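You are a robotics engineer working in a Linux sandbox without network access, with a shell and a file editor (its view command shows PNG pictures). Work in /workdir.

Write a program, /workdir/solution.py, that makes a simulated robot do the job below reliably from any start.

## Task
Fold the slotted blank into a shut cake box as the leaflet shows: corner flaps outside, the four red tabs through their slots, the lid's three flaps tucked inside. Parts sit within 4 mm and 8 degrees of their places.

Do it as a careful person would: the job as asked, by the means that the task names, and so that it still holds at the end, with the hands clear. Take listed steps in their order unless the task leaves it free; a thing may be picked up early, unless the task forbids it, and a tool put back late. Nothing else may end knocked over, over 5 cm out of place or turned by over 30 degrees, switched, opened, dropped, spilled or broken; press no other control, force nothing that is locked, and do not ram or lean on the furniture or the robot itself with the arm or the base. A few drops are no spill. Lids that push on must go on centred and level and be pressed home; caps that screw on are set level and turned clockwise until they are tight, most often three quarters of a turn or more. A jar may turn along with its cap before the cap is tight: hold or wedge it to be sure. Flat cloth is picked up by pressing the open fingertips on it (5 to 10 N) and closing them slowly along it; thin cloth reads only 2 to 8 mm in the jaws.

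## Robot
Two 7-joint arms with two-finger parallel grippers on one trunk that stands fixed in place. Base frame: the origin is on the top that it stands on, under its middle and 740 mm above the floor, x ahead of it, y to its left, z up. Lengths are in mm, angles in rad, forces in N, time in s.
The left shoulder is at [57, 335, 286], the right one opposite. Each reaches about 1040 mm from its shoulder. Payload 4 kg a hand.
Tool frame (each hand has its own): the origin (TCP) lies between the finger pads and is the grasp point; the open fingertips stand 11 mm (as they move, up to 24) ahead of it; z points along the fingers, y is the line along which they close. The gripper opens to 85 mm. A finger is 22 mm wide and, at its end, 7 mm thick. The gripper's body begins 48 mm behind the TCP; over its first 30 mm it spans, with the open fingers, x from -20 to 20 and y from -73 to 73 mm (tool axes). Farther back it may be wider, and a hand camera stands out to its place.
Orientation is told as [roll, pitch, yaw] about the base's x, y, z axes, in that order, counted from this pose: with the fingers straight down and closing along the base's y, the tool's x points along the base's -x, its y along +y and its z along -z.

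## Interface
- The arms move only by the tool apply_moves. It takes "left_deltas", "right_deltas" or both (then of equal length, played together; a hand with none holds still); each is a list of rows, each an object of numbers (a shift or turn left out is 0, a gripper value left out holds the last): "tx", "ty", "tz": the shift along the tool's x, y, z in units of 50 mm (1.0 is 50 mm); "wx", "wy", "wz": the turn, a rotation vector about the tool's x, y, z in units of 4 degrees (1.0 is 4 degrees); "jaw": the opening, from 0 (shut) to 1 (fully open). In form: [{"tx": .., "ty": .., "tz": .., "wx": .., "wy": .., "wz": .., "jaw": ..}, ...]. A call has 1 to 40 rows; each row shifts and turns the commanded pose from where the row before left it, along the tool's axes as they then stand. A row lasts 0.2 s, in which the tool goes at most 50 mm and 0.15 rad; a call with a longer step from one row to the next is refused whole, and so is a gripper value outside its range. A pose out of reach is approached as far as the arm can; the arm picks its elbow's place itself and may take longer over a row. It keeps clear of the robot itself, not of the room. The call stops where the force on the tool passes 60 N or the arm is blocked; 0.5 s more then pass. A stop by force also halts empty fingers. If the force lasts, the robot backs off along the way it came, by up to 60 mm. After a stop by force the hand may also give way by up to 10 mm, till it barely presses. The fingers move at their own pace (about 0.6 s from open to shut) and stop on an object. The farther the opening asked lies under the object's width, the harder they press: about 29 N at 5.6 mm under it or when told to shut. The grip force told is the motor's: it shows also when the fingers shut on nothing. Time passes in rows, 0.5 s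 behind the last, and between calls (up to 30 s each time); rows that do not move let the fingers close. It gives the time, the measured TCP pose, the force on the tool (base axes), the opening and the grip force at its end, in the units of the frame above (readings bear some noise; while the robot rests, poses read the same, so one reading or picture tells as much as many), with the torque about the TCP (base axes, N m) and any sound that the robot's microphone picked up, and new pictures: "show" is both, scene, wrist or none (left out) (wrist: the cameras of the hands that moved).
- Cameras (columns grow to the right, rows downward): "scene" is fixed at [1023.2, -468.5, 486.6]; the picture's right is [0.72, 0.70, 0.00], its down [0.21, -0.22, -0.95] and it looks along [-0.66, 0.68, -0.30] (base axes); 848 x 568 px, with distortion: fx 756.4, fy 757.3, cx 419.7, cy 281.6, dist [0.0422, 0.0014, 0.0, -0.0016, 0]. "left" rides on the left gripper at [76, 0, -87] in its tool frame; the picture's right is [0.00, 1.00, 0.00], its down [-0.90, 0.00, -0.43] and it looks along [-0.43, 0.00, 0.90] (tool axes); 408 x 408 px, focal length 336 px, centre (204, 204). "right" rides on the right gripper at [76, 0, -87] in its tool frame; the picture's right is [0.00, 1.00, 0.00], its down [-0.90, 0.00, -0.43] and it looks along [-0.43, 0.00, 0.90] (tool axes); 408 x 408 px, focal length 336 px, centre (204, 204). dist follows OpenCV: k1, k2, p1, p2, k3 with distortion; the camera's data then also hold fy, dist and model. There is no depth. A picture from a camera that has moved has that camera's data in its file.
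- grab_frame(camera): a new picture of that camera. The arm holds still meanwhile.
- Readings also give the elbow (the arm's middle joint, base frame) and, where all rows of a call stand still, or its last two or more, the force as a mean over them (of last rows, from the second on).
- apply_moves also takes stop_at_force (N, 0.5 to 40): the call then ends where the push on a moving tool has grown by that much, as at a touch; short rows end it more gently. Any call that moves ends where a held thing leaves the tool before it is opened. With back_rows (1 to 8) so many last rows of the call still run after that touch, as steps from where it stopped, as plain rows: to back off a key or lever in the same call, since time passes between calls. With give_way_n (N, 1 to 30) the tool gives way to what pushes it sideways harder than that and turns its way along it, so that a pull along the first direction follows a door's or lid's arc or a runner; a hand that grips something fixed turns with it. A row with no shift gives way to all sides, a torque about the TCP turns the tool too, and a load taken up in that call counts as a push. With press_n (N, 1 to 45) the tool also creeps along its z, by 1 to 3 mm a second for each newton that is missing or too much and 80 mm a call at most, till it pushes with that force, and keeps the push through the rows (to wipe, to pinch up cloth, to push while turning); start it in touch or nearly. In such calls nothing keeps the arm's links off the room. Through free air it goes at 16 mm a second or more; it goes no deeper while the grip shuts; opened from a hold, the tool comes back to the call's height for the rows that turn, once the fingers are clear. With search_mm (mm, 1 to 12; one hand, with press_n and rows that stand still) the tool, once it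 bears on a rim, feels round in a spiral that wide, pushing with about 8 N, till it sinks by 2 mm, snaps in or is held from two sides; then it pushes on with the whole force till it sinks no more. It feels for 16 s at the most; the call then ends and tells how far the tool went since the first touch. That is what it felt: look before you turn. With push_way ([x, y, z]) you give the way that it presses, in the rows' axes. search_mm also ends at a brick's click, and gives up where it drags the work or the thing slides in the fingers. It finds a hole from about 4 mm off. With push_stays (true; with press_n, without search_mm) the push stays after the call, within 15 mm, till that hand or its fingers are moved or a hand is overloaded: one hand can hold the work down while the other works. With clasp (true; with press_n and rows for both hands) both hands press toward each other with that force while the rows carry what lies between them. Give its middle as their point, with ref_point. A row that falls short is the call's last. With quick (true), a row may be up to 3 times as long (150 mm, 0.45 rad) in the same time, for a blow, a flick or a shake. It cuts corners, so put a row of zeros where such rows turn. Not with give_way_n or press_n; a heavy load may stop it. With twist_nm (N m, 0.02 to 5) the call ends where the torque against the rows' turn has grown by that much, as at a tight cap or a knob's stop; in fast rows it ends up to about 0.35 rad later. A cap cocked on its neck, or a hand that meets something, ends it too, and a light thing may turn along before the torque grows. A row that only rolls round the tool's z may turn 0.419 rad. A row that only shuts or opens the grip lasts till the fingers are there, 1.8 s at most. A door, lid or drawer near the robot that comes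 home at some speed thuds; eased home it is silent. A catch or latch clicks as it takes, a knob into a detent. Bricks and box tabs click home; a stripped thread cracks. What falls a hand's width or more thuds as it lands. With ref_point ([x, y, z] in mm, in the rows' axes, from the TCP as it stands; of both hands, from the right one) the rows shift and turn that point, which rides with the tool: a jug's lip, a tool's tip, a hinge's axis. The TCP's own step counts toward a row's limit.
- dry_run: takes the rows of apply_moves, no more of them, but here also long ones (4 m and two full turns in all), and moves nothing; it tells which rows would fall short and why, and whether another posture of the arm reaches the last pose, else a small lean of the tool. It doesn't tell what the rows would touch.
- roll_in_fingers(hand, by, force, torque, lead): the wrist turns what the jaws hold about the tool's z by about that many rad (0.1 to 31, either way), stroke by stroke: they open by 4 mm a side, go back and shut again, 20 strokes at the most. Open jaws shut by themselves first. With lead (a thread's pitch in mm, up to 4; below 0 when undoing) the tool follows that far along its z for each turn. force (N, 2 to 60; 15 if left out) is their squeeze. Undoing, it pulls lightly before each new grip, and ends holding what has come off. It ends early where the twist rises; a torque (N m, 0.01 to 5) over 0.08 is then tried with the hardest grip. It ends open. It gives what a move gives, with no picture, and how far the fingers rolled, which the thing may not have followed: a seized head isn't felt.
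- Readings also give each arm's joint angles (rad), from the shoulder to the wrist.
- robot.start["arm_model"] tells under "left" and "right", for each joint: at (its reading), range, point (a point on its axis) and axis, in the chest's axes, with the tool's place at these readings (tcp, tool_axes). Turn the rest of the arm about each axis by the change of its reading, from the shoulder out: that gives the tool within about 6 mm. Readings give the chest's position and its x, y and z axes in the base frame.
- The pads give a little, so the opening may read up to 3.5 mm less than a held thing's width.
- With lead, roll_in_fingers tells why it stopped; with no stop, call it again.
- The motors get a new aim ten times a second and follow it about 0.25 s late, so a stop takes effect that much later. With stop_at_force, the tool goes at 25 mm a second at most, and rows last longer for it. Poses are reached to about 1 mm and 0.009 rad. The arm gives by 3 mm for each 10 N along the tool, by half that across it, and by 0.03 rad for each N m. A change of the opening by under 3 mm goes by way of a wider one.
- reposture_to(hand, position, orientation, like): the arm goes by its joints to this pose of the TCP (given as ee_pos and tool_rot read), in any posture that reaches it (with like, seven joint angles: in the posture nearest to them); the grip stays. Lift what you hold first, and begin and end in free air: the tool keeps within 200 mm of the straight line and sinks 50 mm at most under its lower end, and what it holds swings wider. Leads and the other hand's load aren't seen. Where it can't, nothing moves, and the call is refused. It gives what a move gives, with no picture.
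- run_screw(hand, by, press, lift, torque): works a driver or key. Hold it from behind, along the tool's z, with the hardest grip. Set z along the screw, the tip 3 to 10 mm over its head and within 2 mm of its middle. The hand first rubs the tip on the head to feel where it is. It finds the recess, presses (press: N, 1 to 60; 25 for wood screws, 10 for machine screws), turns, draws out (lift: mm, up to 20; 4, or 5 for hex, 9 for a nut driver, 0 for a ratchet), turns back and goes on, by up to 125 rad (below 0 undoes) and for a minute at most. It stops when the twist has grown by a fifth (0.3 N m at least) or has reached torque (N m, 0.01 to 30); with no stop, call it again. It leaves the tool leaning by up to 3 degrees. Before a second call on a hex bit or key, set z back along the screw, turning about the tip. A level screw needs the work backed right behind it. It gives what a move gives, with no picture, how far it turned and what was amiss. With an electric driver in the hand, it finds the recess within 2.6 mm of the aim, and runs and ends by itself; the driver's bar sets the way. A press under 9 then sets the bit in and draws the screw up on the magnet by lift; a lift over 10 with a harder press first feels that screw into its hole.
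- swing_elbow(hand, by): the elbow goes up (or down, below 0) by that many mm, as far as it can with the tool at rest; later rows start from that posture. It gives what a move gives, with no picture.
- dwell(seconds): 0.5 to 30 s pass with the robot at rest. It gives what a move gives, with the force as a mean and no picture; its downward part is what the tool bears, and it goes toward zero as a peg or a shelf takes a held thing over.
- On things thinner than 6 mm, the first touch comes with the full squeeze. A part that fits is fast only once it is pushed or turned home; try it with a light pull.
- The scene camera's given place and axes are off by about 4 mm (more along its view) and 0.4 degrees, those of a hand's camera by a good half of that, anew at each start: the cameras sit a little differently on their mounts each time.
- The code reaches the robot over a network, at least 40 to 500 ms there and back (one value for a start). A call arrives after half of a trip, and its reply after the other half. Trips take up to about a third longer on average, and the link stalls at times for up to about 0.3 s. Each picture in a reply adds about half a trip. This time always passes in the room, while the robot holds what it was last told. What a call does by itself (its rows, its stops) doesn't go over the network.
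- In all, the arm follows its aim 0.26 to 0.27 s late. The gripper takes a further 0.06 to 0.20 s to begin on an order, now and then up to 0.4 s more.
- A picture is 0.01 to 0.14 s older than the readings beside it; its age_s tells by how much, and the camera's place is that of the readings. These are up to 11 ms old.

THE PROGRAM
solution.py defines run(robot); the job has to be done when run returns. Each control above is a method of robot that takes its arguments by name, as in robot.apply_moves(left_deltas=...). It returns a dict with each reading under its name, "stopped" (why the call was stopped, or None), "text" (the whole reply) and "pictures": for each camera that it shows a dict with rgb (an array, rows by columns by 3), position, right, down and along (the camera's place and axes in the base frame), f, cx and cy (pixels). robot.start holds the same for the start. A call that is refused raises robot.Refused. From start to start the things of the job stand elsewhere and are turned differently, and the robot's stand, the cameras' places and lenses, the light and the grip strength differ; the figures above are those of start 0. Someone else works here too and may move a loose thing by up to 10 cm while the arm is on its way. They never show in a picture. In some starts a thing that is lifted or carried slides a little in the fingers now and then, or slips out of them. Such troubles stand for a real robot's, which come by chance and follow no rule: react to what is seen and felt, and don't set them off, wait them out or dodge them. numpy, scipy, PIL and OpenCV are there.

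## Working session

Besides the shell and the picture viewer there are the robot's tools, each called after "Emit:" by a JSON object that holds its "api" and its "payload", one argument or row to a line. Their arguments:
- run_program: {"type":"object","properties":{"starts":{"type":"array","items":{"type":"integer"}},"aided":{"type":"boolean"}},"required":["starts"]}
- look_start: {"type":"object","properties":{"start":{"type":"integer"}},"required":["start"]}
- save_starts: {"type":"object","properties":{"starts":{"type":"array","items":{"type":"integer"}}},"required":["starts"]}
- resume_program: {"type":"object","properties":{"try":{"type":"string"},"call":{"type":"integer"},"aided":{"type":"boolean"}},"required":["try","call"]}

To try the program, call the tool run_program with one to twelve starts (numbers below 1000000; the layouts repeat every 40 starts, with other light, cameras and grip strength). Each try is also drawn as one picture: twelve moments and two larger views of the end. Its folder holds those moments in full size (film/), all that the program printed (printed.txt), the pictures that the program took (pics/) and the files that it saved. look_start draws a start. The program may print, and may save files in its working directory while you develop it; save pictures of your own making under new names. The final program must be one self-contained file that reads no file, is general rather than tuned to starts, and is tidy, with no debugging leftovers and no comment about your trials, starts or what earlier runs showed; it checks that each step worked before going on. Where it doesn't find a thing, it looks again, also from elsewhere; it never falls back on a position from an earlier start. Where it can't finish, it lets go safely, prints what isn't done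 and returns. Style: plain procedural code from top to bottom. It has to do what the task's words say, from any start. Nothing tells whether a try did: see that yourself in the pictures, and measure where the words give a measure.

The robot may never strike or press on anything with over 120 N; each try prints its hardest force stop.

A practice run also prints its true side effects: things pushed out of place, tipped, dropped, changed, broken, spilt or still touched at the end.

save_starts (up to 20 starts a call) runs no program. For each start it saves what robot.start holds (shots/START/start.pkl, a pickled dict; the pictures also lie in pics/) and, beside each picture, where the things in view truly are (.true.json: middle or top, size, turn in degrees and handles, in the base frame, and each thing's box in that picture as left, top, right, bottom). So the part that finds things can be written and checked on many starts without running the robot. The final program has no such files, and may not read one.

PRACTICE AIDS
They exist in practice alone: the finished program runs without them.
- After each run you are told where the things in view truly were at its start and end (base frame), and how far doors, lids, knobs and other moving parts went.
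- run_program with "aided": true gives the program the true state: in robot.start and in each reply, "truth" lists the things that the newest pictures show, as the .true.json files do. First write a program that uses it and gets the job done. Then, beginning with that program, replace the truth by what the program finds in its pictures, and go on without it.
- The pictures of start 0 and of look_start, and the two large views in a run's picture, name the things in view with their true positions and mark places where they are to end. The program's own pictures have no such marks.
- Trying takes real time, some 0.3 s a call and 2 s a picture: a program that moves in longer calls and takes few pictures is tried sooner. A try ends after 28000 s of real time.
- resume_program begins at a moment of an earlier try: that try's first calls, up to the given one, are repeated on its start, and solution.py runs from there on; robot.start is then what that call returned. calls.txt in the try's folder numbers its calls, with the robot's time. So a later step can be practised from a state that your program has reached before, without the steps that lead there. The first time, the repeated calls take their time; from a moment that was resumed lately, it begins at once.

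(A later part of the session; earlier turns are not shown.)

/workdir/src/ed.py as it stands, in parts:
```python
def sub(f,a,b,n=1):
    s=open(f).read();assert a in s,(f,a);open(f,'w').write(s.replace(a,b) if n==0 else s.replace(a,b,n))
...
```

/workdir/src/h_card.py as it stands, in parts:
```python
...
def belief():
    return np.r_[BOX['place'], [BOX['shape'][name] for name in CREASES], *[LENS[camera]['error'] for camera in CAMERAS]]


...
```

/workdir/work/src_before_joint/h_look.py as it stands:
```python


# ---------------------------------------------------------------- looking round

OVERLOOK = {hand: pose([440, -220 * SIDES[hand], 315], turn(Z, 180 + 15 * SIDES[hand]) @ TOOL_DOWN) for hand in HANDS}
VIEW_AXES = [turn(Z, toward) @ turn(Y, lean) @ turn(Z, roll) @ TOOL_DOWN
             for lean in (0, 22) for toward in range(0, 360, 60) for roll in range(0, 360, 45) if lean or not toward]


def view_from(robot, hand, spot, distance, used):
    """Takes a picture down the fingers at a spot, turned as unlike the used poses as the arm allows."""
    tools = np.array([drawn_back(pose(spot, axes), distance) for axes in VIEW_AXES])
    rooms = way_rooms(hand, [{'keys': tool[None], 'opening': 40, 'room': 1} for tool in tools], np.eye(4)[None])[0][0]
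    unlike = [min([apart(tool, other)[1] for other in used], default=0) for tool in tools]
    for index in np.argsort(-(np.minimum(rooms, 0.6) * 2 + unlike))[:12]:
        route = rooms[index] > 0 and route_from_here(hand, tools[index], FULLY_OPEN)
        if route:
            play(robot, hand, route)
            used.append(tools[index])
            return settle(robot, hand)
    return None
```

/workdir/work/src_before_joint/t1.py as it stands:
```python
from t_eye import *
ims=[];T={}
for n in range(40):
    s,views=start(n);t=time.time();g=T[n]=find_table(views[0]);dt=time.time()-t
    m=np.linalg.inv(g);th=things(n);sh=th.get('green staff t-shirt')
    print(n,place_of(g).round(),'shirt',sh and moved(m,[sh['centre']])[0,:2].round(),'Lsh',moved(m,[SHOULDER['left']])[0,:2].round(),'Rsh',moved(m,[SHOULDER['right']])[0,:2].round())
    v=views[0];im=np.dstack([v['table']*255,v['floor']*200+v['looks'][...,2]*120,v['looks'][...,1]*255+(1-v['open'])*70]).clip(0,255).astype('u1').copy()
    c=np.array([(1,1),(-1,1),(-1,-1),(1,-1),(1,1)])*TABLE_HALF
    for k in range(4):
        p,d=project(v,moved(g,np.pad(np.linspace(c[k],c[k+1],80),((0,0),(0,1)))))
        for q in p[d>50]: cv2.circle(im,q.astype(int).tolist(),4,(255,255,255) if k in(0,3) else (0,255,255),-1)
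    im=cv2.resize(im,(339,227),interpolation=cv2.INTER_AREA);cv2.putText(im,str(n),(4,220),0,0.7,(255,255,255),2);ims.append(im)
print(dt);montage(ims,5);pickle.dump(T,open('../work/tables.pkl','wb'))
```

```bash
cd /workdir/src; cat h_room.py h_look.py; for f in mk.py dev_log.py dev_truth.py t_eye.py t1.py ed.py; do echo "#### $f"; cat $f; done
```

```text
# ---------------------------------------------------------------- seeing the room
#
# The table stands in a corner, with a wall along its back and one at its right end.
# A shelf with a bracket at each end hangs on the wall at its back.

TABLE_HALF = np.array([625, 400])
SHELF_HEIGHT, SHELF_DEPTH = 738, 340
THINGS_HEIGHT = 280


def in_walls(local, margin=0):
    """Whether points in the table's frame lie in the walls, the shelf or its brackets."""
    x, ahead, under = local[..., 0] + margin, TABLE_HALF[1] - local[..., 1] - margin, SHELF_HEIGHT - local[..., 2] - margin
    return ((ahead < 0) | (x > TABLE_HALF[0]) | (ahead < SHELF_DEPTH) & (under < 0)
            | (np.abs(local[..., 0]) > TABLE_HALF[0] - 50) & (ahead + under < 220))


def find_table(views):
    """The pose of the table's top: x along it, y toward its back."""
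    plane = 8.0 * (np.moveaxis(np.mgrid[:321, :321][::-1], 0, -1) - 160)
    votes, colours = np.zeros(plane.shape[:2], 'f4'), np.zeros((*plane.shape[:2], 4))
    for view in views:
        pixels, depths = project(view, np.pad(plane, ((0, 0), (0, 0), (0, 1))))
        pixels[depths < 50] = -9
        table, floor, seen, looks = (sample(view[name], pixels) for name in ('table', 'floor', 'open', 'looks'))
        votes += table - (0.15 * seen * looks[..., NOTHING] + 0.6 * floor) * (1 - table)
        colours += looks
    votes = votes.clip(-1, 1)
    feet, best = np.array([[0, 0], SHOULDER['left'][:2], SHOULDER['right'][:2]]), (-np.inf, None)
    for yaw in range(180):
        turned = cv2.warpAffine(votes, cv2.getRotationMatrix2D((160, 160), yaw, 1), (321, 321))
        scores = cv2.blur(turned, (TABLE_HALF // 4 | 1).tolist(), borderType=cv2.BORDER_CONSTANT)
        for foot in feet @ turn(Z, yaw)[:2, :2]:
            scores[(np.abs(plane - foot) > TABLE_HALF - 20).any(-1)] = -np.inf
        if scores.max() > best[0]:
            best = scores.max(), on_table([0, 0, yaw]) @ pose([*plane.reshape(-1, 2)[np.argmax(scores)], 0])
    local = (plane - best[1][:2, 3]) @ best[1][:2, :2]
    on_top = (np.abs(local) < TABLE_HALF).all(-1)
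    # The green things stand farther back than the blank.
    ahead, behind = (np.average(local[..., 1], weights=on_top * colours[..., look] + 1e-9) for look in (TAN, GREEN))
    return best[1] @ on_table([0, 0, 180 * (ahead > behind)])


def clear_pixels(view, with_blank):
    """The pixels that look all the way to the table, the floor or the blank, with the narrow shadows between them."""
    clear = view['table'] + view['floor'] > 0.5
    if with_blank:
        pixels = np.moveaxis(np.indices(clear.shape, 'f4')[::-1], 0, -1)
        clear |= (cast(view, pixels, frames_at(BOX['place'], BOX['shape']))[0] > 0) & (view['looks'][..., NOTHING] < 0.5)
    bright = view['rgb'][..., 1] > np.percentile(view['rgb'][..., 1][clear], 60) if clear.any() else True
    clear = ndimage.binary_opening(clear, iterations=2)
    narrow = ndimage.binary_closing(clear, iterations=4) | ndimage.binary_closing(clear, iterations=12) & ~bright
    return ndimage.binary_erosion(clear | narrow & (view['fingers'] == 0), iterations=3).astype('f4')


def map_room(views, with_blank, hands):
    """Finds the table, and counts as filled what no view sees through, unless the robot itself was or is there."""
    ROOM['screens'] = thinned(GRID[np.abs(gap_to_stand(GRID)) < 6], 2 * CELL)
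    views = [develop(view) for view in views]
    local = moved(np.linalg.inv(find_table(views)).astype('f4'), GRID)
    table = (np.abs(local[:, :, 0, :2]) < TABLE_HALF - 10).all(-1)
    things = table[..., None] & (GRID[..., 2] < THINGS_HEIGHT)
    cells = GRID[things]
    filled, seen = np.ones(len(cells), bool), np.zeros(len(cells))
    for view in views:
        pixels, depths = project(view, cells)
        filled &= (sample(clear_pixels(view, any(view is other for other in with_blank)), pixels) < 0.9) | (depths < 30)
        seen += (sample(view['open'], pixels) > 0.9) & (depths > 30)
    filled &= (gap_to_stand(cells) > 110) | (seen > 1) & (gap_to_stand(cells) > 25)
    for centre in hands:
        filled &= (np.linalg.norm(cells[:, :2] - centre[:2], axis=1) > 75) | (cells[:, 2] < centre[2] - 30)
    if with_blank:
        filled &= cKDTree(moved(on_table(BOX['place']), card_dots(BOX['shape']))).query(cells, distance_upper_bound=30)[0] > 14
    things[things] = filled
    labels = ndimage.label(things)[0]
    things &= (np.bincount(labels.ravel()) > 60)[labels]
    note_room(local, things, views)
    set_room(in_walls(local), things, table)
    set_parking()


# ---------------------------------------------------------------- looking for the blank, and at it

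VIEW_AXES = [turn(Z, toward) @ turn(Y, lean) @ turn(Z, roll) @ TOOL_DOWN
             for lean in (0, 22) for toward in range(0, 360, 60) for roll in range(0, 360, 45) if lean or not toward]
SURVEY_SPOTS = ((230, 150), (60, 190), (420, 130))
FACE_SPOTS = np.argwhere(FACES[:, 2, 8::44, 8::44])


def place_match(view, place, shifts):
    """How much of the card's visible surface fits a view, with the blank shifted from a place by each of some shifts."""
    frames, eye = frames_at(place, BOX['shape'])[FACE_SPOTS[:, 0]], camera_pose(view)[:3, 3]
    spots = np.pad(CANVAS_LOW + (8 + 44 * FACE_SPOTS[:, :0:-1]) / CANVAS_SCALE, ((0, 0), (0, 1)))
    points = moved(frames, spots[:, None])[:, 0]
    pixels, depths = project(view, points)
    looks, nearest = cast(view, pixels, frames_at(place, BOX['shape']))
    shown = (nearest > depths - 4) & (looks > 0) & (depths > 60)
    weights = np.abs((unit(points - eye) * frames[:, :3, 2]).sum(1))[shown]
    scores = likeness(view, project(view, points[shown] + shifts[:, None])[0], 0.15)
    return (2 * picked(scores, looks[None, shown]) - scores[..., :PRINTED].sum(-1)) @ weights


def likely_places(views, near, reach, step, yaws, count):
    """The places on a grid that fit the views best, each turned well away from the others."""
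    shifts = np.array(list(itertools.product(*[np.arange(-reach, reach + 1, step)] * 2, [0])), 'f4')
    scores = np.array([sum(place_match(view, [*near[:2], yaw], shifts) for view in views) for yaw in yaws])
    places = []
    for _ in range(count):
        yaw, shift = np.unravel_index(np.argmax(scores), scores.shape)
        places.append(np.array([*near[:2] + shifts[shift, :2], yaws[yaw]]))
        scores[np.abs(wrap(yaws - yaws[yaw])) < 30] = -np.inf
    return places


def tannest_spot(views):
    spots = GRID[:, :, 0]
    tan = sum(sample(view['looks'], project(view, spots)[0])[..., TAN] for view in views).clip(0, 1) * (ROOM['table'][..., 0] > 0)
    return spots[np.unravel_index(np.argmax(ndimage.gaussian_filter(tan, 8)), tan.shape)]


def find_blank(views, guesses):
    """Searches the views for the blank, in the shapes and near the places guessed. Returns whether it was found."""
    errors, covariance, found = belief()[-18:], DOUBT['covariance'].copy(), []
    covariance[:3], covariance[:, :3] = 0, 0
    covariance[:3, :3] = np.diag(FIRST_DOUBT[:3] ** 2)
    for near, shape in guesses:
        BOX['shape'] = dict(shape)
        for place in likely_places(views, near, 156, 13, np.arange(0.0, 360, 8), 3):
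            BOX['shape'], DOUBT['covariance'] = dict(shape), covariance
            BOX['place'] = likely_places(views, place, 20, 4, place[2] + np.arange(-8, 9, 2), 1)[0]
            believe(np.r_[belief()[:FIRST_CAMERA], errors])
            start, score = (BOX['place'], dict(shape)), 0
            for view in views:
                DOUBT['covariance'], fitting = fit_edges(view, belief(), (14, 7, 3), DOUBT['unseen'])
                score += fitting.sum() - 0.4 * (~fitting).sum()
            note('      candidate', BOX['place'].round(), shape['tipped'], round(score))
            found.append((score, *start))
            believe(np.r_[belief()[:FIRST_CAMERA], errors])
    score, BOX['place'], BOX['shape'] = max(found, key=lambda candidate: candidate[0])
    DOUBT['covariance'] = covariance
    return score > 40 and sum(observe(view, True) for view in views) > len(views) / 2


def scene_view(robot):
    return develop(take_view(robot.grab_frame(camera='scene')['pictures']['scene'], 'scene'))


def hand_view(robot, hand):
    return develop(take_view(settle(robot, hand), hand))


def view_poses(hand, spot, distance):
    """The tool poses that an arm can take to look down its fingers at a spot, and the room that it has there."""
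    tools = np.array([drawn_back(pose(spot, axes), distance) for axes in VIEW_AXES])
    rooms = tool_rooms(hand, tools, hand)
    if BOX['place'] is not None:
        dots = moved(on_table(BOX['place']), card_dots(BOX['shape'])[::3])
        rooms = np.minimum(rooms, (gap_to_dots(tools, FULLY_OPEN, dots) - 20) / 20)
    return tools[rooms > 0.2], rooms[rooms > 0.2].clip(0, 0.7)


def unlike(tools, used):
    return np.array([min([apart(tool, other)[1] for other in used], default=0) for tool in tools])


def view_from(robot, hand, spot, distance, used):
    """A view of a spot, turned as unlike the used poses as the arm allows; None if it is out of reach."""
    tools, rooms = view_poses(hand, spot, distance)
    if not len(tools):
        return None
    used.append(tools[np.argmax(2 * rooms + unlike(tools, used).clip(0, 2))])
    travel(robot, hand, used[-1], FULLY_OPEN)
    return hand_view(robot, hand)


def look_round(robot, spots, distance):
    """Views of some spots by whichever hands can get there, and the scene camera's with both hands parked."""
    views = []
    for hand in HANDS:
        used = [ARM[hand]['parking']]
        views += [hand_view(robot, hand)] + [view_from(robot, hand, spot, distance, used) for spot in spots[hand]]
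        park(robot, hand)
    return [scene_view(robot)] + [view for view in views if view]


def survey(robot, views, guesses):
    """Looks round the table, finds the blank and maps the room."""
    hands = [ARM[hand]['measured'][:3, 3] for hand in HANDS]
    for shift in (0, 60, -50):
        park_both(robot)
        fresh = look_round(robot, {hand: [np.array([x + shift, -SIDES[hand] * (y + shift), 0]) for x, y in SURVEY_SPOTS]
                                   for hand in HANDS}, 335)
        views, fresh = views + fresh, [develop(view) for view in fresh]
        best = sorted(fresh, key=lambda view: -(view['camera'] == 'scene') - view['looks'][..., TAN].mean())[:4]
        found = find_blank(best, guesses + [(tannest_spot(fresh), BOX['shape'])])
        map_room(views, fresh * found, hands)
        if found:
            return park_both(robot)
    raise RuntimeError('the blank was not found')


def calibrate(robot, hand):
    """Looks at the blank from several sides, which tells how the hand's camera sits on its mount."""
    used = LENS[hand].setdefault('sides', [])
    for distance in (260, 140, 260, 140)[len(used):]:
        view = view_from(robot, hand, moved(on_table(BOX['place']), [[0, 30, 0]])[0], distance, used)
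        if view and not observe(view, False):
            raise RuntimeError('the blank is not where it was')
    park(robot, hand)


def aim(robot, hand):
    """Finds the blank anew from just above it."""
    place = BOX['place']
    doubt(2)
    if not observe(hand_view(robot, hand), False) or np.abs(BOX['place'] - place).max() > 10:
        raise RuntimeError('the blank is not where it was')


def inspect(robot, hand):
    doubt(1.5)
    observe(hand_view(robot, hand), True)


def look_closer(robot, crease, used):
    """Takes the view that promises to tell most about a crease. Returns whether it suits the belief."""
    index, best = 3 + CREASES.index(crease), (np.inf, None, None)
    spot = moved(frames_at(BOX['place'], BOX['shape'])[index - 2], [MIDDLES[index - 2]])[0]
    if crease == 'back wall' and lid_lies_flat(BOX['shape']):
        spot, index = np.array([*BOX['place'][:2], 60]), 3 + CREASES.index('front wall')
    for hand in HANDS:
        tools, rooms = view_poses(hand, spot, 130)
        for tool, room, novel in list(zip(tools, rooms, unlike(tools, used)))[::len(tools) // 20 + 1]:
            view = {'camera': hand, 'pose': tool @ CAMERA_MOUNT, 'f': 336, 'centre': 204, 'open': np.ones((330, 408), 'f4')}
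            jacobian, weights = visible_edges(view)[3:]
            variance = np.linalg.inv(np.diag(1 / FIRST_DOUBT ** 2 / 9) + jacobian.T * weights @ jacobian)[index, index]
            best = min(best, (np.log(variance) - min(novel, 1.2) - room, hand, tool), key=lambda choice: choice[0])
    _, hand, tool = best
    if hand is None:
        return True
    used.append(tool)
    travel(robot, hand, tool, FULLY_OPEN)
    doubt(0.5)
    suits = observe(hand_view(robot, hand), True)
    park(robot, hand)
    return suits


def take_stock(robot, guesses):
    """With the hands parked, finds the blank again and looks at every crease that is still in doubt."""
    doubt(1)
    guesses, view = [(BOX['place'], BOX['shape'])] + guesses, scene_view(robot)
    if not observe(view, True):
        if not find_blank([view] + [hand_view(robot, hand) for hand in HANDS], guesses):
            BOX['place'], BOX['shape'] = guesses[0]
            survey(robot, [], guesses)
    used, misfits = [], 0
    while DOUBT['unseen'] and len(used) < 6:
        crease = min(DOUBT['unseen'], key=CREASES.index)
        for _ in range(2):
            if crease in DOUBT['unseen']:
                misfits += not look_closer(robot, crease, used)
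        DOUBT['unseen'].pop(crease, None)
        if misfits > 1:
            return survey(robot, [], guesses)
    DOUBT['unseen'].clear()
#### mk.py
"""mk.py [truth] [quiet] [start=N] [resume=runs/dir:call] [extra=file]  -> ../solution.py"""
import sys,os,base64,re
os.chdir('/workdir/src');A=dict((a.split('=')+[1])[:2] for a in sys.argv[1:])
parts='a_geo b_arm c_room d_move e_ways f_jobs g_plan'.split()+['h_look']+(['dev_room','dev_truth'] if 'truth' in A else ['h_see'])+['i_run']
text=''.join(open(p+'.py').read() for p in parts)
if 'final' in A:
    text=re.sub(r'(?m)^ *(note|note_\w+|checkpoint)\(.*\n','',text)
else:
    res=None
    if 'resume' in A:
        d,c=A['resume'].split(':');res=(int(c),base64.b64encode(open(f'../runs/{d}/state_{int(c):03d}.z','rb').read()).decode())
    text+=f"\nLOUD = {'quiet' not in A}\nSTART = {A.get('start',19)}\nRESUME = {res!r}\n"
    if 'extra' in A: text+=open(A['extra']).read()
    text+=open('dev_log.py').read()
compile(text,'s','exec');open('../solution.py','w').write(text);print(len(text.split('\n')),'lines');os.system('date')
#### dev_log.py


# ---------------------------------------------------------------- DEV logging and resuming
import base64, pickle, zlib, time
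DEV = {'calls': 0, 'time': 0, 'saved': -1, 'log': open('log.txt', 'w')}


def note(*words, loud=None):
    line = '%3d %4.0f ' % (DEV['calls'], DEV['time']) + ' '.join(map(str, words))
    DEV['log'].write(line + '\n'); DEV['log'].flush()
    if loud or LOUD:
        print(line)


def note_heard(reply):
    for line in reply['text'].split('\n'):
        if 'heard' in line: note('   ', line)


def note_way(ways, *name):
    ways[-1]['name'] = name


class Counted:
    def __init__(self, robot):
        self.robot, self.start, self.Refused = robot, robot.start, robot.Refused

    def __getattr__(self, name):
        def call(*a, **k):
            DEV['calls'] += 1
            reply = getattr(self.robot, name)(*a, **k)
            DEV['time'] = reply.get('time', DEV['time'])
            DEV['reply'] = reply
            return reply
        return call


def checkpoint(robot):
    if DEV['saved'] != DEV['calls']:
        DEV['saved'] = DEV['calls']
        state = {name: globals()[name] for name in ('ARM', 'BOX', 'KEEP', 'CAMERA') if name in globals()}
        open('state_%03d.z' % DEV['calls'], 'wb').write(zlib.compress(pickle.dumps(state)))


KEEP = {}
plain_run, plain_survey, plain_set_room = run, survey, set_room


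def set_room(filled, table):
    KEEP['room'] = (np.packbits(filled), table)
    plain_set_room(filled, table)


def survey(robot):
    if not RESUME:
        return plain_survey(robot)
    for name, value in pickle.loads(zlib.decompress(base64.b64decode(RESUME[1]))).items():
        globals()[name].update(value)
    DEV['calls'] = DEV['saved'] = RESUME[0]
    set_room(np.unpackbits(KEEP['room'][0])[:GRID_SIZE.prod()].reshape(GRID_SIZE).astype(bool), KEEP['room'][1])


def run(robot):
    plain_run(Counted(robot))
    note('end', loud=True)
#### dev_truth.py


from scipy.optimize import least_squares
EDGE = {0: 300, 8: 390, 13: 300, 14: 200, 15: 250, 16: 300, 23: 300, 25: 300, 29: 300, 32: 300, 34: 300, 37: 300, 39: 300}
PIVOT = {'left wall': 0, 'right wall': 0, 'front wall': 0, 'back wall': 0, 'lid': 0, 'tuck flap': 0}
PIVOT.update({n: 33.9 for n in PANELS if 'corner' in n})
CAMERA, SHOTS = {}, []


def from_truth(truth):
    seen = {t['name'][16:] or 'box': t for t in truth if 'sturdy' in t['name']}
    now = {n: t['now'] for n, t in seen.items() if 'now' in t}
    shape = {**BOX['shape'], **now}
    names = [n for n in seen if n in PIVOT]
    def miss(p):
        frames = panel_frames({**shape, 'tipped': p[3]})
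        spots = [moved(on_table(p[:3]) @ frames[n], [[PIVOT[n], 0, 0]])[0] - seen[n]['pivot'] for n in names]
        if 'box' in seen:
            spots.append(moved(on_table(p[:3]) @ frames['base'], [[0, 0, 0]])[0] - seen['box']['centre'])
        return np.r_[np.ravel(spots), 0.01 * (p - first)]
    first = np.r_[BOX['place'], BOX['shape']['tipped']]
    fit = least_squares(miss, first)
    return fit.x, now, np.abs(fit.fun).max()


def brief(name):
    return ''.join(w[0] for w in name.split())


def record(kind, camera, hands_off, names=()):
    reply = DEV['reply']
    p, now, worst = from_truth(reply['truth'])
    picture = dict(reply['pictures'][camera]); picture['rgb'] = cv2.imencode('.png', picture['rgb'])[1].tobytes()
    shot = dict(kind=kind, camera=camera, picture=picture, place=BOX['place'], shape=dict(BOX['shape']), true=p, now=now, names=list(names), call=DEV['calls'],
                arms={h: {k: v for k, v in ARM[h].items() if k != 'way'} for h in HANDS})
    pickle.dump(shot, open('shot_%03d_%s.pkl' % (DEV['calls'], camera), 'wb'))
    odd = {brief(n): a for n, a in sorted(now.items()) if abs(a - BOX['shape'][n]) > 1.0}
    shift = p - np.r_[BOX['place'], BOX['shape']['tipped']]
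    if hands_off and odd or np.abs(shift[:3]).max() > 2: note('   ', kind, camera, 'moved', shift.round(1), odd if hands_off else '')
    BOX['place'] = p[:3]
    if hands_off:
        BOX['shape'].update(now)
        if kind == 'stock': BOX['shape']['tipped'] = 90 * (p[3] > 45)
    return np.abs(shift[:3]).max()


def aim(picture, hand):
    if record('aim', hand, False) > 10:
        raise RuntimeError('the blank has moved')


def inspect(picture, hand, names):
    record('inspect', hand, True, names)


def take_stock(robot, others):
    robot.grab_frame(camera='scene')
    record('stock', 'scene', True)


def calibrate(robot, hand):
    if hand not in CAMERA:
        used = CAMERA[hand] = []
        for distance in (260, 140, 260, 140):
            if view_from(robot, hand, moved(on_table(BOX['place']), [[0, 30, 0]])[0], distance, used):
                record('calib', hand, False)
        note('calib', hand, len(used), ['%.1f' % apart(used[0], u)[1] for u in used])
        park(robot, hand)


def survey(robot):
    things = {t['name']: t for t in robot.start['truth']}
    box = things['sturdy cake box']
    BOX['place'] = np.array([*box['centre'][:2], box['yaw']])
    shots = [t for t in STARTS if np.abs(np.array(t[:2]) - box['centre'][:2]).max() < 3]
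    true_room(things.values(), shots[0][2] if shots else None)
    DEV['reply'] = robot.start
    for camera in ('scene', 'left', 'right'): record('start', camera, False)
    for hand in sorted(HANDS, key=lambda hand: apart(ARM[hand]['tool'], PARK[OTHER[hand]])[0]):
        park(robot, hand)
    for hand in HANDS:
        settle(robot, hand); record('survey', hand, False)
        play(robot, hand, [(OVERLOOK[hand], FULLY_OPEN, FAST)])
        settle(robot, hand); record('survey', hand, False)
    robot.grab_frame(camera='scene'); record('survey', 'scene', False)
    for hand in HANDS: park(robot, hand)
    take_stock(robot, [])


STARTS = [(117.0, 182.0, 300), (237.0, -346.0, None), (221.0, 45.0, None), (231.0, -322.0, None), (318.0, -418.0, None), (218.0, 10.0, None), (249.0, -323.0, None), (214.0, -290.0, None), (100.0, 179.0, 390), (184.0, -228.0, None), (152.0, -142.0, None), (170.0, -162.0, None), (183.0, -23.0, None), (133.0, -26.0, 300), (53.0, 130.0, 200), (94.0, 179.0, 250), (155.0, 163.0, 300), (211.0, 84.0, None), (209.0, -103.0, None), (220.0, -12.0, None), (204.0, -118.0, None), (272.0, -423.0, None), (244.0, -346.0, None), (162.0, 176.0, 300), (171.0, 111.0, None), (161.0, 140.0, 300), (132.0, -176.0, None), (120.0, -178.0, None), (8.0, -147.0, None), (111.0, 168.0, 300), (286.0, -336.0, None), (216.0, -130.0, None), (156.0, 41.0, 300), (198.0, -57.0, None), (174.0, 99.0, 300), (209.0, -38.0, None), (189.0, -235.0, None), (164.0, 152.0, 300), (242.0, -288.0, None), (122.0, 171.0, 300)]
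#### t_eye.py
import sys,os,pickle,zlib,time,glob,json
os.chdir('/workdir/src')
for f in 'a_geo b_arm c_room d_move e_ways f_jobs g_plan h_eye h_card h_room h_look'.split():
    if os.path.exists(f+'.py'): exec(compile(open(f+'.py').read(),f+'.py','exec'))
DBG={}
def note(*a,**k): print(*a)
def note_way(ways,*name): ways[-1]['name']=name
np.set_printoptions(suppress=True,precision=2,linewidth=170)
sys.path.insert(0,'../work');from room import things
def fresh():
    for c in CAMERAS: LENS[c].update(tints=np.zeros((200,200),'f4'),error=np.zeros(6))
def start(n):
    fresh();s=pickle.load(open(f'../shots/{n}/start.pkl','rb'));s['time']=0;take_readings(s)
    for h in HANDS: ARM[h].update(tool=ARM[h]['measured'],opening=85,way=None,since=0)
    return s,[take_view(s['pictures'][c],c) for c in CAMERAS]
def shot(f):
    s=pickle.load(open(f,'rb'));s['picture']['rgb']=cv2.imdecode(np.frombuffer(s['picture']['rgb'],'u1'),1)
    for h in HANDS: ARM[h].update(s['arms'][h])
    return s
def montage(ims,cols,name='../work/v.png'):
    ims=list(ims)+[0*ims[0]]*(-len(ims)%cols);cv2.imwrite(name,np.vstack([np.hstack(ims[i:i+cols]) for i in range(0,len(ims),cols)]))
def brief(n): return ''.join(w[0] for w in n.split())
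FIT={}
def note_fit(v,f,a,c): FIT.update(t='%d/%d clash %.2f'%(f.sum(),len(f),c/max(a,1)),share=f.mean() if len(f) else 1,clash=c/max(a,1))
def note_room(local,things,views): DBG.update(local=local,things=things)
def room_picture(n,size=2):
    h=(DBG['things']*(GRID[...,2]+10)).max(2);im=np.dstack([(ROOM['table'][...,0]>0)*90+0*h,h*.9,h*.9]).astype('u1');im[in_walls(DBG['local'][:,:,10])]=(60,60,60);im[(gap_to_stand(GRID[:,:,5])<0)]=(255,0,255)
    im=cv2.resize(im[::-1,::-1],None,fx=size,fy=size,interpolation=0).copy()
    def P(p): return [int((150.5-(p[1]+750)/10)*size),int((105.5-(p[0]+350)/10)*size)]
    if BOX['place'] is not None:
        for p in moved(on_table(BOX['place']),card_dots(BOX['shape'])[::4]): cv2.circle(im,P(p),1,(0,140,255),-1)
    for t in things(n%40).values():
        if 'leaflet' in t['name']: cv2.polylines(im,[np.array([P(p) for p in moved(on_table([*t['centre'][:2],t['yaw']]),[(210,98,0),(210,-98,0),(-210,-98,0),(-210,98,0)])])],True,(0,0,255))
        if 'shirt' in t['name']: cv2.circle(im,P(t['centre']),10*size,(0,200,0))
    for h in HANDS: cv2.circle(im,P(ARM[h]['parking']),0) if 0 else cv2.circle(im,P(ARM[h]['parking'][:3,3]),4,(255,255,255),-1)
    cv2.putText(im,str(n),(4,20),0,.6,(255,255,255),2);return im
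#### t1.py
from t_eye import *
import t_eye
ims=[];T=pickle.load(open('../work/tables.pkl','rb'));t_eye.note=lambda *a,**k: L.append(a) if a[0]=='posture' else 0
for n in map(int,sys.argv[2:]):
    L=[];BOX.update(place=None,shape=dict(FLAT));DOUBT.update(covariance=np.diag(FIRST_DOUBT**2),unseen={});s,views=start(n);t=time.time();map_room(views,[],[ARM[h]['tool'][:3,3] for h in HANDS]);t1=time.time()
    g=find_table(views);R=[]
    for h in HANDS:
        ARM[h]['tool']=ARM[h]['measured'];t2=time.time();r=find_route(h,ARM[h]['joints'],usual_posture(h,ARM[h]['parking'])[0]);R.append((r and len(r),round(time.time()-t2)))
    t2=time.time();ok=find_blank(views[:1],[(tannest_spot(views[:1]),FLAT)]);b=things(n)['sturdy cake box'];e=BOX['place']-[*b['centre'][:2],b['yaw']];e[2]=wrap(e[2])
    print(n,'table',(place_of(g)-place_of(T[n])).round(),[(l[2],l[3],l[4].round().tolist(),float(l[6])) for l in L],R,ok,FIT['t'],e.round(),'%.0f %.0f'%(t1-t,time.time()-t2),flush=True);ims.append(room_picture(n))
montage(ims,5,sys.argv[1])
#### ed.py
def sub(f,a,b,n=1):
    s=open(f).read();assert a in s,(f,a);open(f,'w').write(s.replace(a,b) if n==0 else s.replace(a,b,n))
def between(f,a,b,new):
    s=open(f).read();i=s.index(a);j=s.index(b,i) if b else len(s);open(f,'w').write(s[:i]+new+s[j:])
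```

```bash
cd /workdir/src; python - <<'E'
from ed import *
sub('h_look.py',"errors, covariance, found = belief()[-18:], DOUBT['covariance'].copy(), []","errors, covariance, found = np.concatenate([LENS[camera]['error'] for camera in CAMERAS]), DOUBT['covariance'].copy(), []")
E
(OMP_NUM_THREADS=1 timeout 560 python t1.py ../work/v1.png $(seq 0 19) > ../work/o1.txt 2>&1 &) ; OMP_NUM_THREADS=1 timeout 560 python t1.py ../work/v2.png $(seq 20 39) > ../work/o2.txt 2>&1; sleep 5; cat ../work/o1.txt ../work/o2.txt | cut -c1-230
```

```text
0 table [-5.  2. -1.] [(0, False, [325.0, 260.0, 320.0], 0.9), (0, False, [325.0, -260.0, 320.0], 1.2)] [(2, 0), (2, 0)] True 350/384 clash 0.02 [-9.  5.  0.] 5 5
1 table [ 6. -6.  0.] [(0, True, [385.0, 140.0, 320.0], 0.5), (0, False, [325.0, -260.0, 320.0], 0.8)] [(4, 1), (3, 0)] True 282/327 clash 0.05 [ 3.  7. -0.] 4 5
2 table [108. -50. 107.] [(0, False, [385.0, 140.0, 320.0], 0.5), (0, False, [325.0, -260.0, 320.0], 0.8)] [(3, 1), (3, 0)] True 277/281 clash 0.01 [ -3. -11.  -0.] 4 5
3 table [ 13. 297.  88.] [(0, True, [385.0, 140.0, 320.0], 0.6), (0, False, [325.0, -260.0, 320.0], 0.8)] [(None, 3), (2, 0)] True 270/284 clash 0.02 [-2. -2.  0.] 4 4
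4 table [ 26. -18.  -3.] [(0, True, [385.0, 140.0, 320.0], 0.5), (0, False, [325.0, -260.0, 320.0], 0.8)] [(6, 1), (3, 0)] True 266/295 clash 0.06 [-7. -7. -0.] 3 4
5 table [10.  2. -1.] [(0, False, [325.0, 260.0, 320.0], 0.8), (0, False, [325.0, -260.0, 320.0], 0.8)] [(3, 0), (2, 0)] True 312/317 clash 0.01 [1. 8. 0.] 4 5
6 table [ 12. -11.   0.] [(0, True, [385.0, 140.0, 320.0], 0.5), (0, False, [325.0, -260.0, 320.0], 0.8)] [(5, 0), (2, 0)] True 315/332 clash 0.02 [-4.  9.  0.] 3 4
7 table [0. 0. 0.] [(0, True, [385.0, 140.0, 320.0], 0.5), (0, False, [325.0, -260.0, 320.0], 0.8)] [(None, 2), (3, 0)] True 280/323 clash 0.04 [17. 11.  0.] 4 4
8 table [-5.  2. -1.] [(0, False, [325.0, 260.0, 320.0], 0.9), (0, False, [325.0, -260.0, 320.0], 1.4)] [(2, 0), (2, 0)] True 260/271 clash 0.02 [ 9.  6. -0.] 4 5
9 table [ 81.  23. -59.] [(0, False, [325.0, 260.0, 320.0], 0.8), (0, False, [325.0, -260.0, 320.0], 0.8)] [(2, 0), (3, 0)] True 295/308 clash 0.02 [-3. -5. -0.] 4 4
10 table [0. 0. 0.] [(0, False, [325.0, 260.0, 320.0], 0.8), (0, False, [325.0, -260.0, 320.0], 0.8)] [(2, 0), (3, 0)] True 297/313 clash 0.02 [-17. -13.  -1.] 3 4
11 table [ 8. -8.  0.] [(0, False, [325.0, 260.0, 320.0], 0.8), (0, False, [325.0, -260.0, 320.0], 0.8)] [(2, 0), (2, 0)] True 327/344 clash 0.01 [ 4. -0. -0.] 3 5
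12 table [-10. -27.  -6.] [(0, False, [325.0, 260.0, 320.0], 0.8), (0, False, [325.0, -260.0, 320.0], 0.8)] [(3, 0), (3, 0)] True 205/218 clash 0.01 [ 1. -3. -0.] 3 4
13 table [344.  76.  61.] [(0, False, [325.0, 260.0, 320.0], 0.8), (0, False, [385.0, -140.0, 290.0], 0.5)] [(3, 0), (3, 0)] True 341/351 clash 0.01 [ 6. -6. -1.] 3 5
14 table [ 373.   17. -259.] [(0, False, [325.0, 260.0, 320.0], 0.9), (0, False, [385.0, -140.0, 320.0], 0.1)] [(3, 0), (3, 0)] True 338/362 clash 0.01 [-3.  6. -0.] 3 4
15 table [ 349.   -0. -254.] [(0, False, [325.0, 260.0, 320.0], 0.8), (0, False, [385.0, -140.0, 320.0], 0.1)] [(3, 0), (3, 0)] True 308/325 clash 0.01 [-5. -3. -0.] 4 6
16 table [ 322.  118. -242.] [(0, False, [325.0, 260.0, 320.0], 0.8), (0, False, [325.0, -140.0, 290.0], -0.6)] [(3, 0), (None, 2)] True 333/339 clash 0.01 [-3. -1. -0.] 3 4
17 table [0. 0. 0.] [(0, False, [325.0, 260.0, 320.0], 0.8), (0, False, [325.0, -260.0, 320.0], 0.8)] [(3, 0), (2, 0)] True 225/261 clash 0.02 [ 4. -4.  1.] 3 4
18 table [ 200. -194.   77.] [(0, False, [385.0, 140.0, 320.0], 0.0), (0, False, [325.0, -260.0, 320.0], 0.8)] [(3, 0), (3, 0)] True 309/322 clash 0.00 [-3.  6.  0.] 3 4
19 table [15. -1.  6.] [(0, False, [325.0, 260.0, 320.0], 0.8), (0, False, [325.0, -260.0, 320.0], 0.8)] [(3, 0), (3, 0)] True 366/392 clash 0.00 [-2.  4.  0.] 4 5
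20 table [189. -57. -53.] [(0, False, [325.0, 260.0, 320.0], 0.8), (0, False, [325.0, -260.0, 320.0], 0.8)] [(3, 0), (2, 0)] True 266/298 clash 0.01 [3. 4. 0.] 5 6
21 table [ 8.  6. -1.] [(0, True, [385.0, 140.0, 320.0], 0.5), (0, False, [325.0, -260.0, 320.0], 0.8)] [(5, 1), (3, 0)] True 216/235 clash 0.04 [ 9. -5.  0.] 5 4
22 table [6. 6. 0.] [(0, True, [385.0, 140.0, 320.0], 0.5), (0, False, [325.0, -260.0, 320.0], 0.8)] [(None, 2), (2, 0)] True 307/337 clash 0.03 [ 7. -2. -1.] 4 5
23 table [-5.  5.  2.] [(0, False, [325.0, 260.0, 320.0], 1.4), (0, False, [325.0, -260.0, 320.0], 1.3)] [(2, 0), (2, 0)] True 300/316 clash 0.01 [5. 1. 0.] 4 5
24 table [0. 0. 0.] [(0, False, [325.0, 260.0, 320.0], 1.8), (0, False, [325.0, -260.0, 320.0], 0.8)] [(3, 0), (2, 0)] True 397/405 clash 0.00 [9. 3. 0.] 4 4
25 table [-7. 10. -1.] [(0, False, [325.0, 260.0, 320.0], 1.4), (0, False, [325.0, -260.0, 320.0], 1.4)] [(2, 0), (2, 0)] True 298/324 clash 0.01 [-2.  4.  0.] 3 4
26 table [  9. -13.  -2.] [(0, False, [325.0, 260.0, 320.0], 0.8), (0, False, [325.0, -260.0, 320.0], 0.8)] [(3, 0), (3, 0)] True 330/350 clash 0.01 [ 5.  4. -0.] 4 5
27 table [16.  0.  0.] [(0, False, [325.0, 260.0, 320.0], 0.8), (0, False, [325.0, -260.0, 320.0], 0.8)] [(3, 0), (2, 0)] True 223/231 clash 0.01 [1. 6. 0.] 4 5
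28 table [0. 8. 0.] [(0, False, [325.0, 260.0, 320.0], 0.8), (0, False, [325.0, -260.0, 320.0], 0.8)] [(2, 0), (3, 0)] True 262/271 clash 0.01 [ 0. -7. -1.] 5 5
29 table [8. 0. 0.] [(0, False, [325.0, 260.0, 320.0], 1.5), (0, False, [325.0, -260.0, 320.0], 2.3)] [(2, 0), (2, 0)] True 300/311 clash 0.02 [-4. -1.  1.] 5 5
30 table [0. 0. 0.] [(0, True, [385.0, 140.0, 320.0], 0.5), (0, False, [325.0, -260.0, 320.0], 0.8)] [(5, 0), (2, 0)] True 154/157 clash 0.02 [ 1. -4.  0.] 3 4
31 table [0. 0. 0.] [(0, False, [325.0, 260.0, 320.0], 2.3), (0, False, [325.0, -260.0, 320.0], 0.8)] [(3, 0), (3, 0)] True 364/379 clash 0.01 [1. 4. 0.] 4 4
32 table [254.   9. -78.] [(0, False, [385.0, 140.0, 320.0], 0.5), (0, False, [325.0, -260.0, 320.0], 0.8)] [(3, 0), (3, 0)] True 310/339 clash 0.02 [ 7. -6.  0.] 3 4
33 table [10. -6. -1.] [(0, False, [325.0, 260.0, 320.0], 0.8), (0, False, [325.0, -260.0, 320.0], 0.8)] [(3, 0), (3, 0)] True 288/299 clash 0.01 [1. 6. 0.] 4 5
34 table [0. 0. 0.] [(0, False, [325.0, 260.0, 320.0], 2.0), (0, False, [325.0, -260.0, 320.0], 2.0)] [(2, 0), (2, 0)] True 224/243 clash 0.01 [-6.  7. -0.] 3 4
35 table [ 18. -47.  -7.] [(0, False, [325.0, 260.0, 320.0], 0.8), (0, False, [325.0, -260.0, 320.0], 0.8)] [(3, 0), (3, 0)] True 327/343 clash 0.01 [8. 0. 1.] 3 5
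36 table [ 44. -21.  -2.] [(0, True, [385.0, 140.0, 320.0], 0.5), (0, False, [325.0, -260.0, 320.0], 0.8)] [(None, 3), (3, 0)] True 303/311 clash 0.02 [-5.  3.  1.] 4 4
37 table [0. 0. 0.] [(0, False, [325.0, 260.0, 320.0], 1.4), (0, False, [325.0, -260.0, 320.0], 2.3)] [(2, 0), (2, 0)] True 330/362 clash 0.01 [5. 1. 0.] 3 4
38 table [-2. -5. -1.] [(0, True, [385.0, 140.0, 320.0], 0.5), (0, False, [325.0, -260.0, 320.0], 0.8)] [(None, 2), (2, 0)] True 304/311 clash 0.02 [3. 1. 0.] 3 5
39 table [0. 0. 0.] [(0, False, [325.0, 260.0, 320.0], 2.3), (0, False, [325.0, -260.0, 320.0], 1.4)] [(2, 0), (2, 0)] True 311/342 clash 0.01 [ 7. -5.  0.] 4 6
```

View /workdir/work/v1.png

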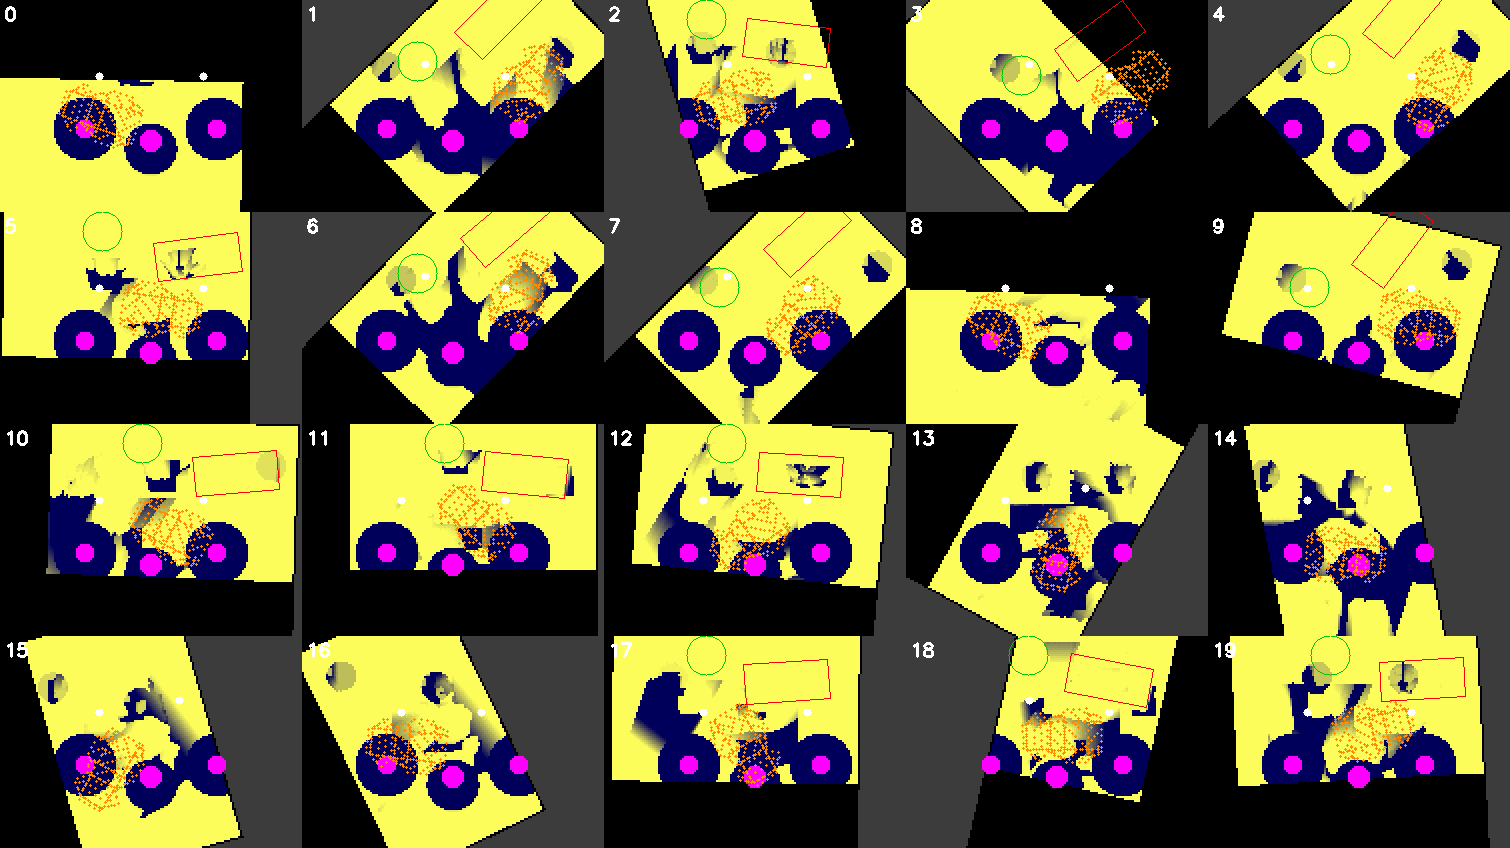

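```bash
cd /workdir/src; cat t2.py t6.py t7.py t8.py | cut -c1-260; cat ../work/room.py | head -30
```

```text
from t_eye import *
exec(open('dev_room.py').read())
s,views=start(1);th=things(1);true_room(th.values());b=th['sturdy cake box'];BOX['place']=np.array([*b['centre'][:2],b['yaw']])
g=on_table([326,-96,-46]);m=np.linalg.inv(g)
path=route_from_here('left',PARK['left'],85);print(path is None)
q=ARM['left']['joints'];T=ARM['left']['tool'];k=0
for goal,_,pace in path:
    for t in between(T,goal,pace,0.14):
        for u in between(T,t,15,0.05): q=joint_step('left',joint_step('left',q,u),u)
        T=t;k+=1;e=forward('left',q)[1];print(k,q,e.round(),moved(m,[e])[0].round(),moved(m,[T[:3,3]-WRIST_TO_TCP*T[:3,2]])[0].round())
print(s['arm_model']['left'])
from t_eye import *
run=sys.argv[1];fs=sorted(glob.glob(f'../runs/032_start{run}/shot_*.pkl'));fresh();S=[]
for f in fs: s=shot(f);develop(s['picture'],s['camera'])
BOX['level']=[]
def setup(s): BOX['place']=s['true'][:3].copy();BOX['shape']={**s['shape'],**s['now'],'tipped':s['true'][3]}
print({k:v for k,v in shot(fs[-1])['picture'].items() if k!='rgb'})
for cam in HANDS:
  n=0
  for f in fs:
    s=shot(f)
    if s['camera']!=cam or s['kind'] in('start','survey'): continue
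    n+=1
    if n>12: break
    v=develop(s['picture'],cam);setup(s);LENS[cam]['error']=np.zeros(6);k=FIRST_CAMERA+6*CAMERAS.index(cam);P=np.diag(1/np.r_[3,3,3,.4,.4,.4]**2)
    for reach in(14,8,4,3):
        o,J,w,fd=edge_offsets(v,reach);J=J[:,k:k+6];ch=np.zeros(6)
        for sc in np.geomspace(reach,0.8,6): ww=4*fd/(1+((o-J@ch)/sc)**2)**2;H=J.T*ww@J+P;ch=np.linalg.solve(H,J.T@(ww*o)-P@LENS[cam]['error'])
        LENS[cam]['error']=LENS[cam]['error']+ch
    tool=s['arms'][cam]['measured'];rel=np.linalg.inv(tool)@v['pose']
    print(s['call'],cam,len(o),'%.2f %.2f'%(fd.mean(),np.median(np.abs(o-J@ch)[fd])),LENS[cam]['error'],np.sqrt(np.diag(np.linalg.inv(H))).round(1),'d %.0f'%np.median(DBG['d']),'roll %.0f'%lean_and_roll(tool)[1],'age %.2f'%s['picture'].get('age_s',-1),rel[:3,3
from t_eye import *
run=sys.argv[1];fs=sorted(glob.glob(f'../runs/032_start{run}/shot_*.pkl'));fresh();S=[]
for f in fs: s=shot(f);develop(s['picture'],s['camera'])
BOX['level']=[]
def setup(s): BOX['place']=s['true'][:3].copy();BOX['shape']={**s['shape'],**s['now'],'tipped':s['true'][3]}
for cam in HANDS:
  D=[];A=[];B=[];RR=[]
  for f in fs:
    s=shot(f)
    if s['camera']!=cam or s['kind'] in('start','survey'): continue
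    v=develop(s['picture'],cam);setup(s);LENS[cam]['error']=np.zeros(6);k=FIRST_CAMERA+6*CAMERAS.index(cam);P=np.diag(1/np.r_[3,3,3,.4,.4,.4]**2)
    tool=s['arms'][cam]['measured'];A.append(np.c_[tool[:3,:3],np.eye(3)]);B.append(v['pose'][:3,3]-tool[:3,3]);RR.append(Rotation.from_matrix(tool[:3,:3].T@v['pose'][:3,:3]))
    if s['true'][3]>5 or s['call']>int(os.environ.get('upto',999)): continue
    for reach in(14,8,4,3):
        o,J,w,fd=edge_offsets(v,reach);J=J[:,k:k+6];ch=np.zeros(6)
        if not len(o): break
        for sc in np.geomspace(reach,0.8,6): ww=4*fd/(1+((o-J@ch)/sc)**2)**2;H=J.T*ww@J+P;ch=np.linalg.solve(H,J.T@(ww*o)-P@LENS[cam]['error'])
        LENS[cam]['error']=LENS[cam]['error']+ch
    if len(o)>60 and fd.mean()>.6: D.append((J[fd],(o-J@ch+J@LENS[cam]['error'])[fd],ww[fd]/4,v['pose'],tool,s['call'],s['arms'][cam]['force']))
  A,B=np.vstack(A),np.concatenate(B);x=np.linalg.lstsq(A,B,rcond=None)[0];print(cam,'mount',x[:3],'world',x[3:],'res',(A@x-B).reshape(-1,3).std(0))
  R=Rotation.concatenate(RR);print(' rot spread',(R*R.mean().inv()).as_rotvec(degrees=True).std(0),R.mean().as_matrix().round(4).tolist());mount=pose(x[:3],R.mean().as_matrix())
  for name in('cam','cam+wt','cam+wt+wr','cam+wr','tcp','tcp+wt','tcp+wt+wr'):
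    M=[];O=[];W=[]
    for J,o,w,C,T,c,F in D:
        cols=[J];Z6=np.zeros((3,3))
        if 'wt' in name: cols.append(J[:,:3]@C[:3,:3].T)
        if 'wr' in name: cols.append(J[:,3:]@C[:3,:3].T)
        if 'tcp' in name: d=np.linalg.inv(C)@T@mount;o=o-J@np.r_[d[:3,3],Rotation.from_matrix(d[:3,:3]).as_rotvec(degrees=True)]
        M.append(np.hstack(cols));O.append(o);W.append(w)
    M,O,W=np.vstack(M),np.concatenate(O),np.concatenate(W);p=np.linalg.solve(M.T*W@M,M.T@(W*O));print('  ',name,'rms %.2f'%np.sqrt(np.average((O-M@p)**2,weights=W)),p)
from t_eye import *
T=pickle.load(open('../work/tables.pkl','rb'))
s=pickle.load(open('../shots/7/start.pkl','rb'));p=s['pictures']['scene'];m=np.linalg.inv(T[7])
def hit(px,axis,val):
    d=p['along']+(px[0]-p['cx'])/p['f']*p['right']+(px[1]-p['cy'])/p['f']*p['down'];o=moved(m,[p['position']])[0];d=m[:3,:3]@d;return o+d*(val-o[axis])/d[axis]
print('bracket foot',hit((86,133),1,420),'switch',hit((155,177),1,420),'right foot',hit((378,135),1,420),'shelf left wall',hit((76,55),1,420))
cv2.imwrite('../work/v.png',cv2.resize(p['rgb'][:220,40:560,::-1],None,fx=2.5,fy=2.5))
import json,pickle,numpy as np,cv2
def things(s):
    th={}
    for c in ['scene','left','right']:
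        for t in json.load(open(f'../shots/{s}/pics/000_{c}.true.json'))['things']: th[t['name']]=t
    return th
if __name__=='__main__':
    ims=[]
    for s in range(40):
        th=things(s);L=th.get('cake box leaflet');T=th.get('green staff t-shirt');b=th['sturdy cake box']
        o=''
        if L and T:
            a=np.radians(L['yaw']);R=np.array([[np.cos(a),-np.sin(a)],[np.sin(a),np.cos(a)]])
            o=str(np.round(R.T@(np.array(T['centre'][:2])-L['centre'][:2])))
        print(s,b['centre'][:2],b['yaw'],'L',L and (L['centre'][:2],L['yaw']),'T',T and T['centre'][:2],o)
        P=pickle.load(open(f'../shots/{s}/start.pkl','rb'))['pictures']['scene']
        xs,ys=np.meshgrid(np.arange(900,-700,-5.),np.arange(900,-900,-5.),indexing='ij')
        X=np.stack([xs,ys,0*xs],-1)-P['position']
        z=X@P['along'];u=X@P['right']/z;v=X@P['down']/z
        u=np.where(z>0,u*P['f']+P['cx'],-1);v=v*P['f']+P['cy']
        im=cv2.remap(P['rgb'][:,:,::-1],u.astype('f4'),v.astype('f4'),cv2.INTER_LINEAR)
        f=lambda x,y:(int((900-y)/5),int((900-x)/5))
        for q in [(60,330),(60,-330),(0,0)]: cv2.circle(im,f(*q),10,(0,0,255),1)
        cv2.rectangle(im,f(520,450),f(-50,-450),(0,255,0),1)
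        cv2.putText(im,str(s),(5,25),0,0.9,(0,255,255),2)
        ims.append(im)
    sel=[1,3,4,6,7,9,21,22,30,36,38,28,19,2,5]
    cv2.imwrite('v.png',np.vstack([np.hstack([ims[k] for k in sel[i*5:i*5+5]]) for i in range(3)]))
```

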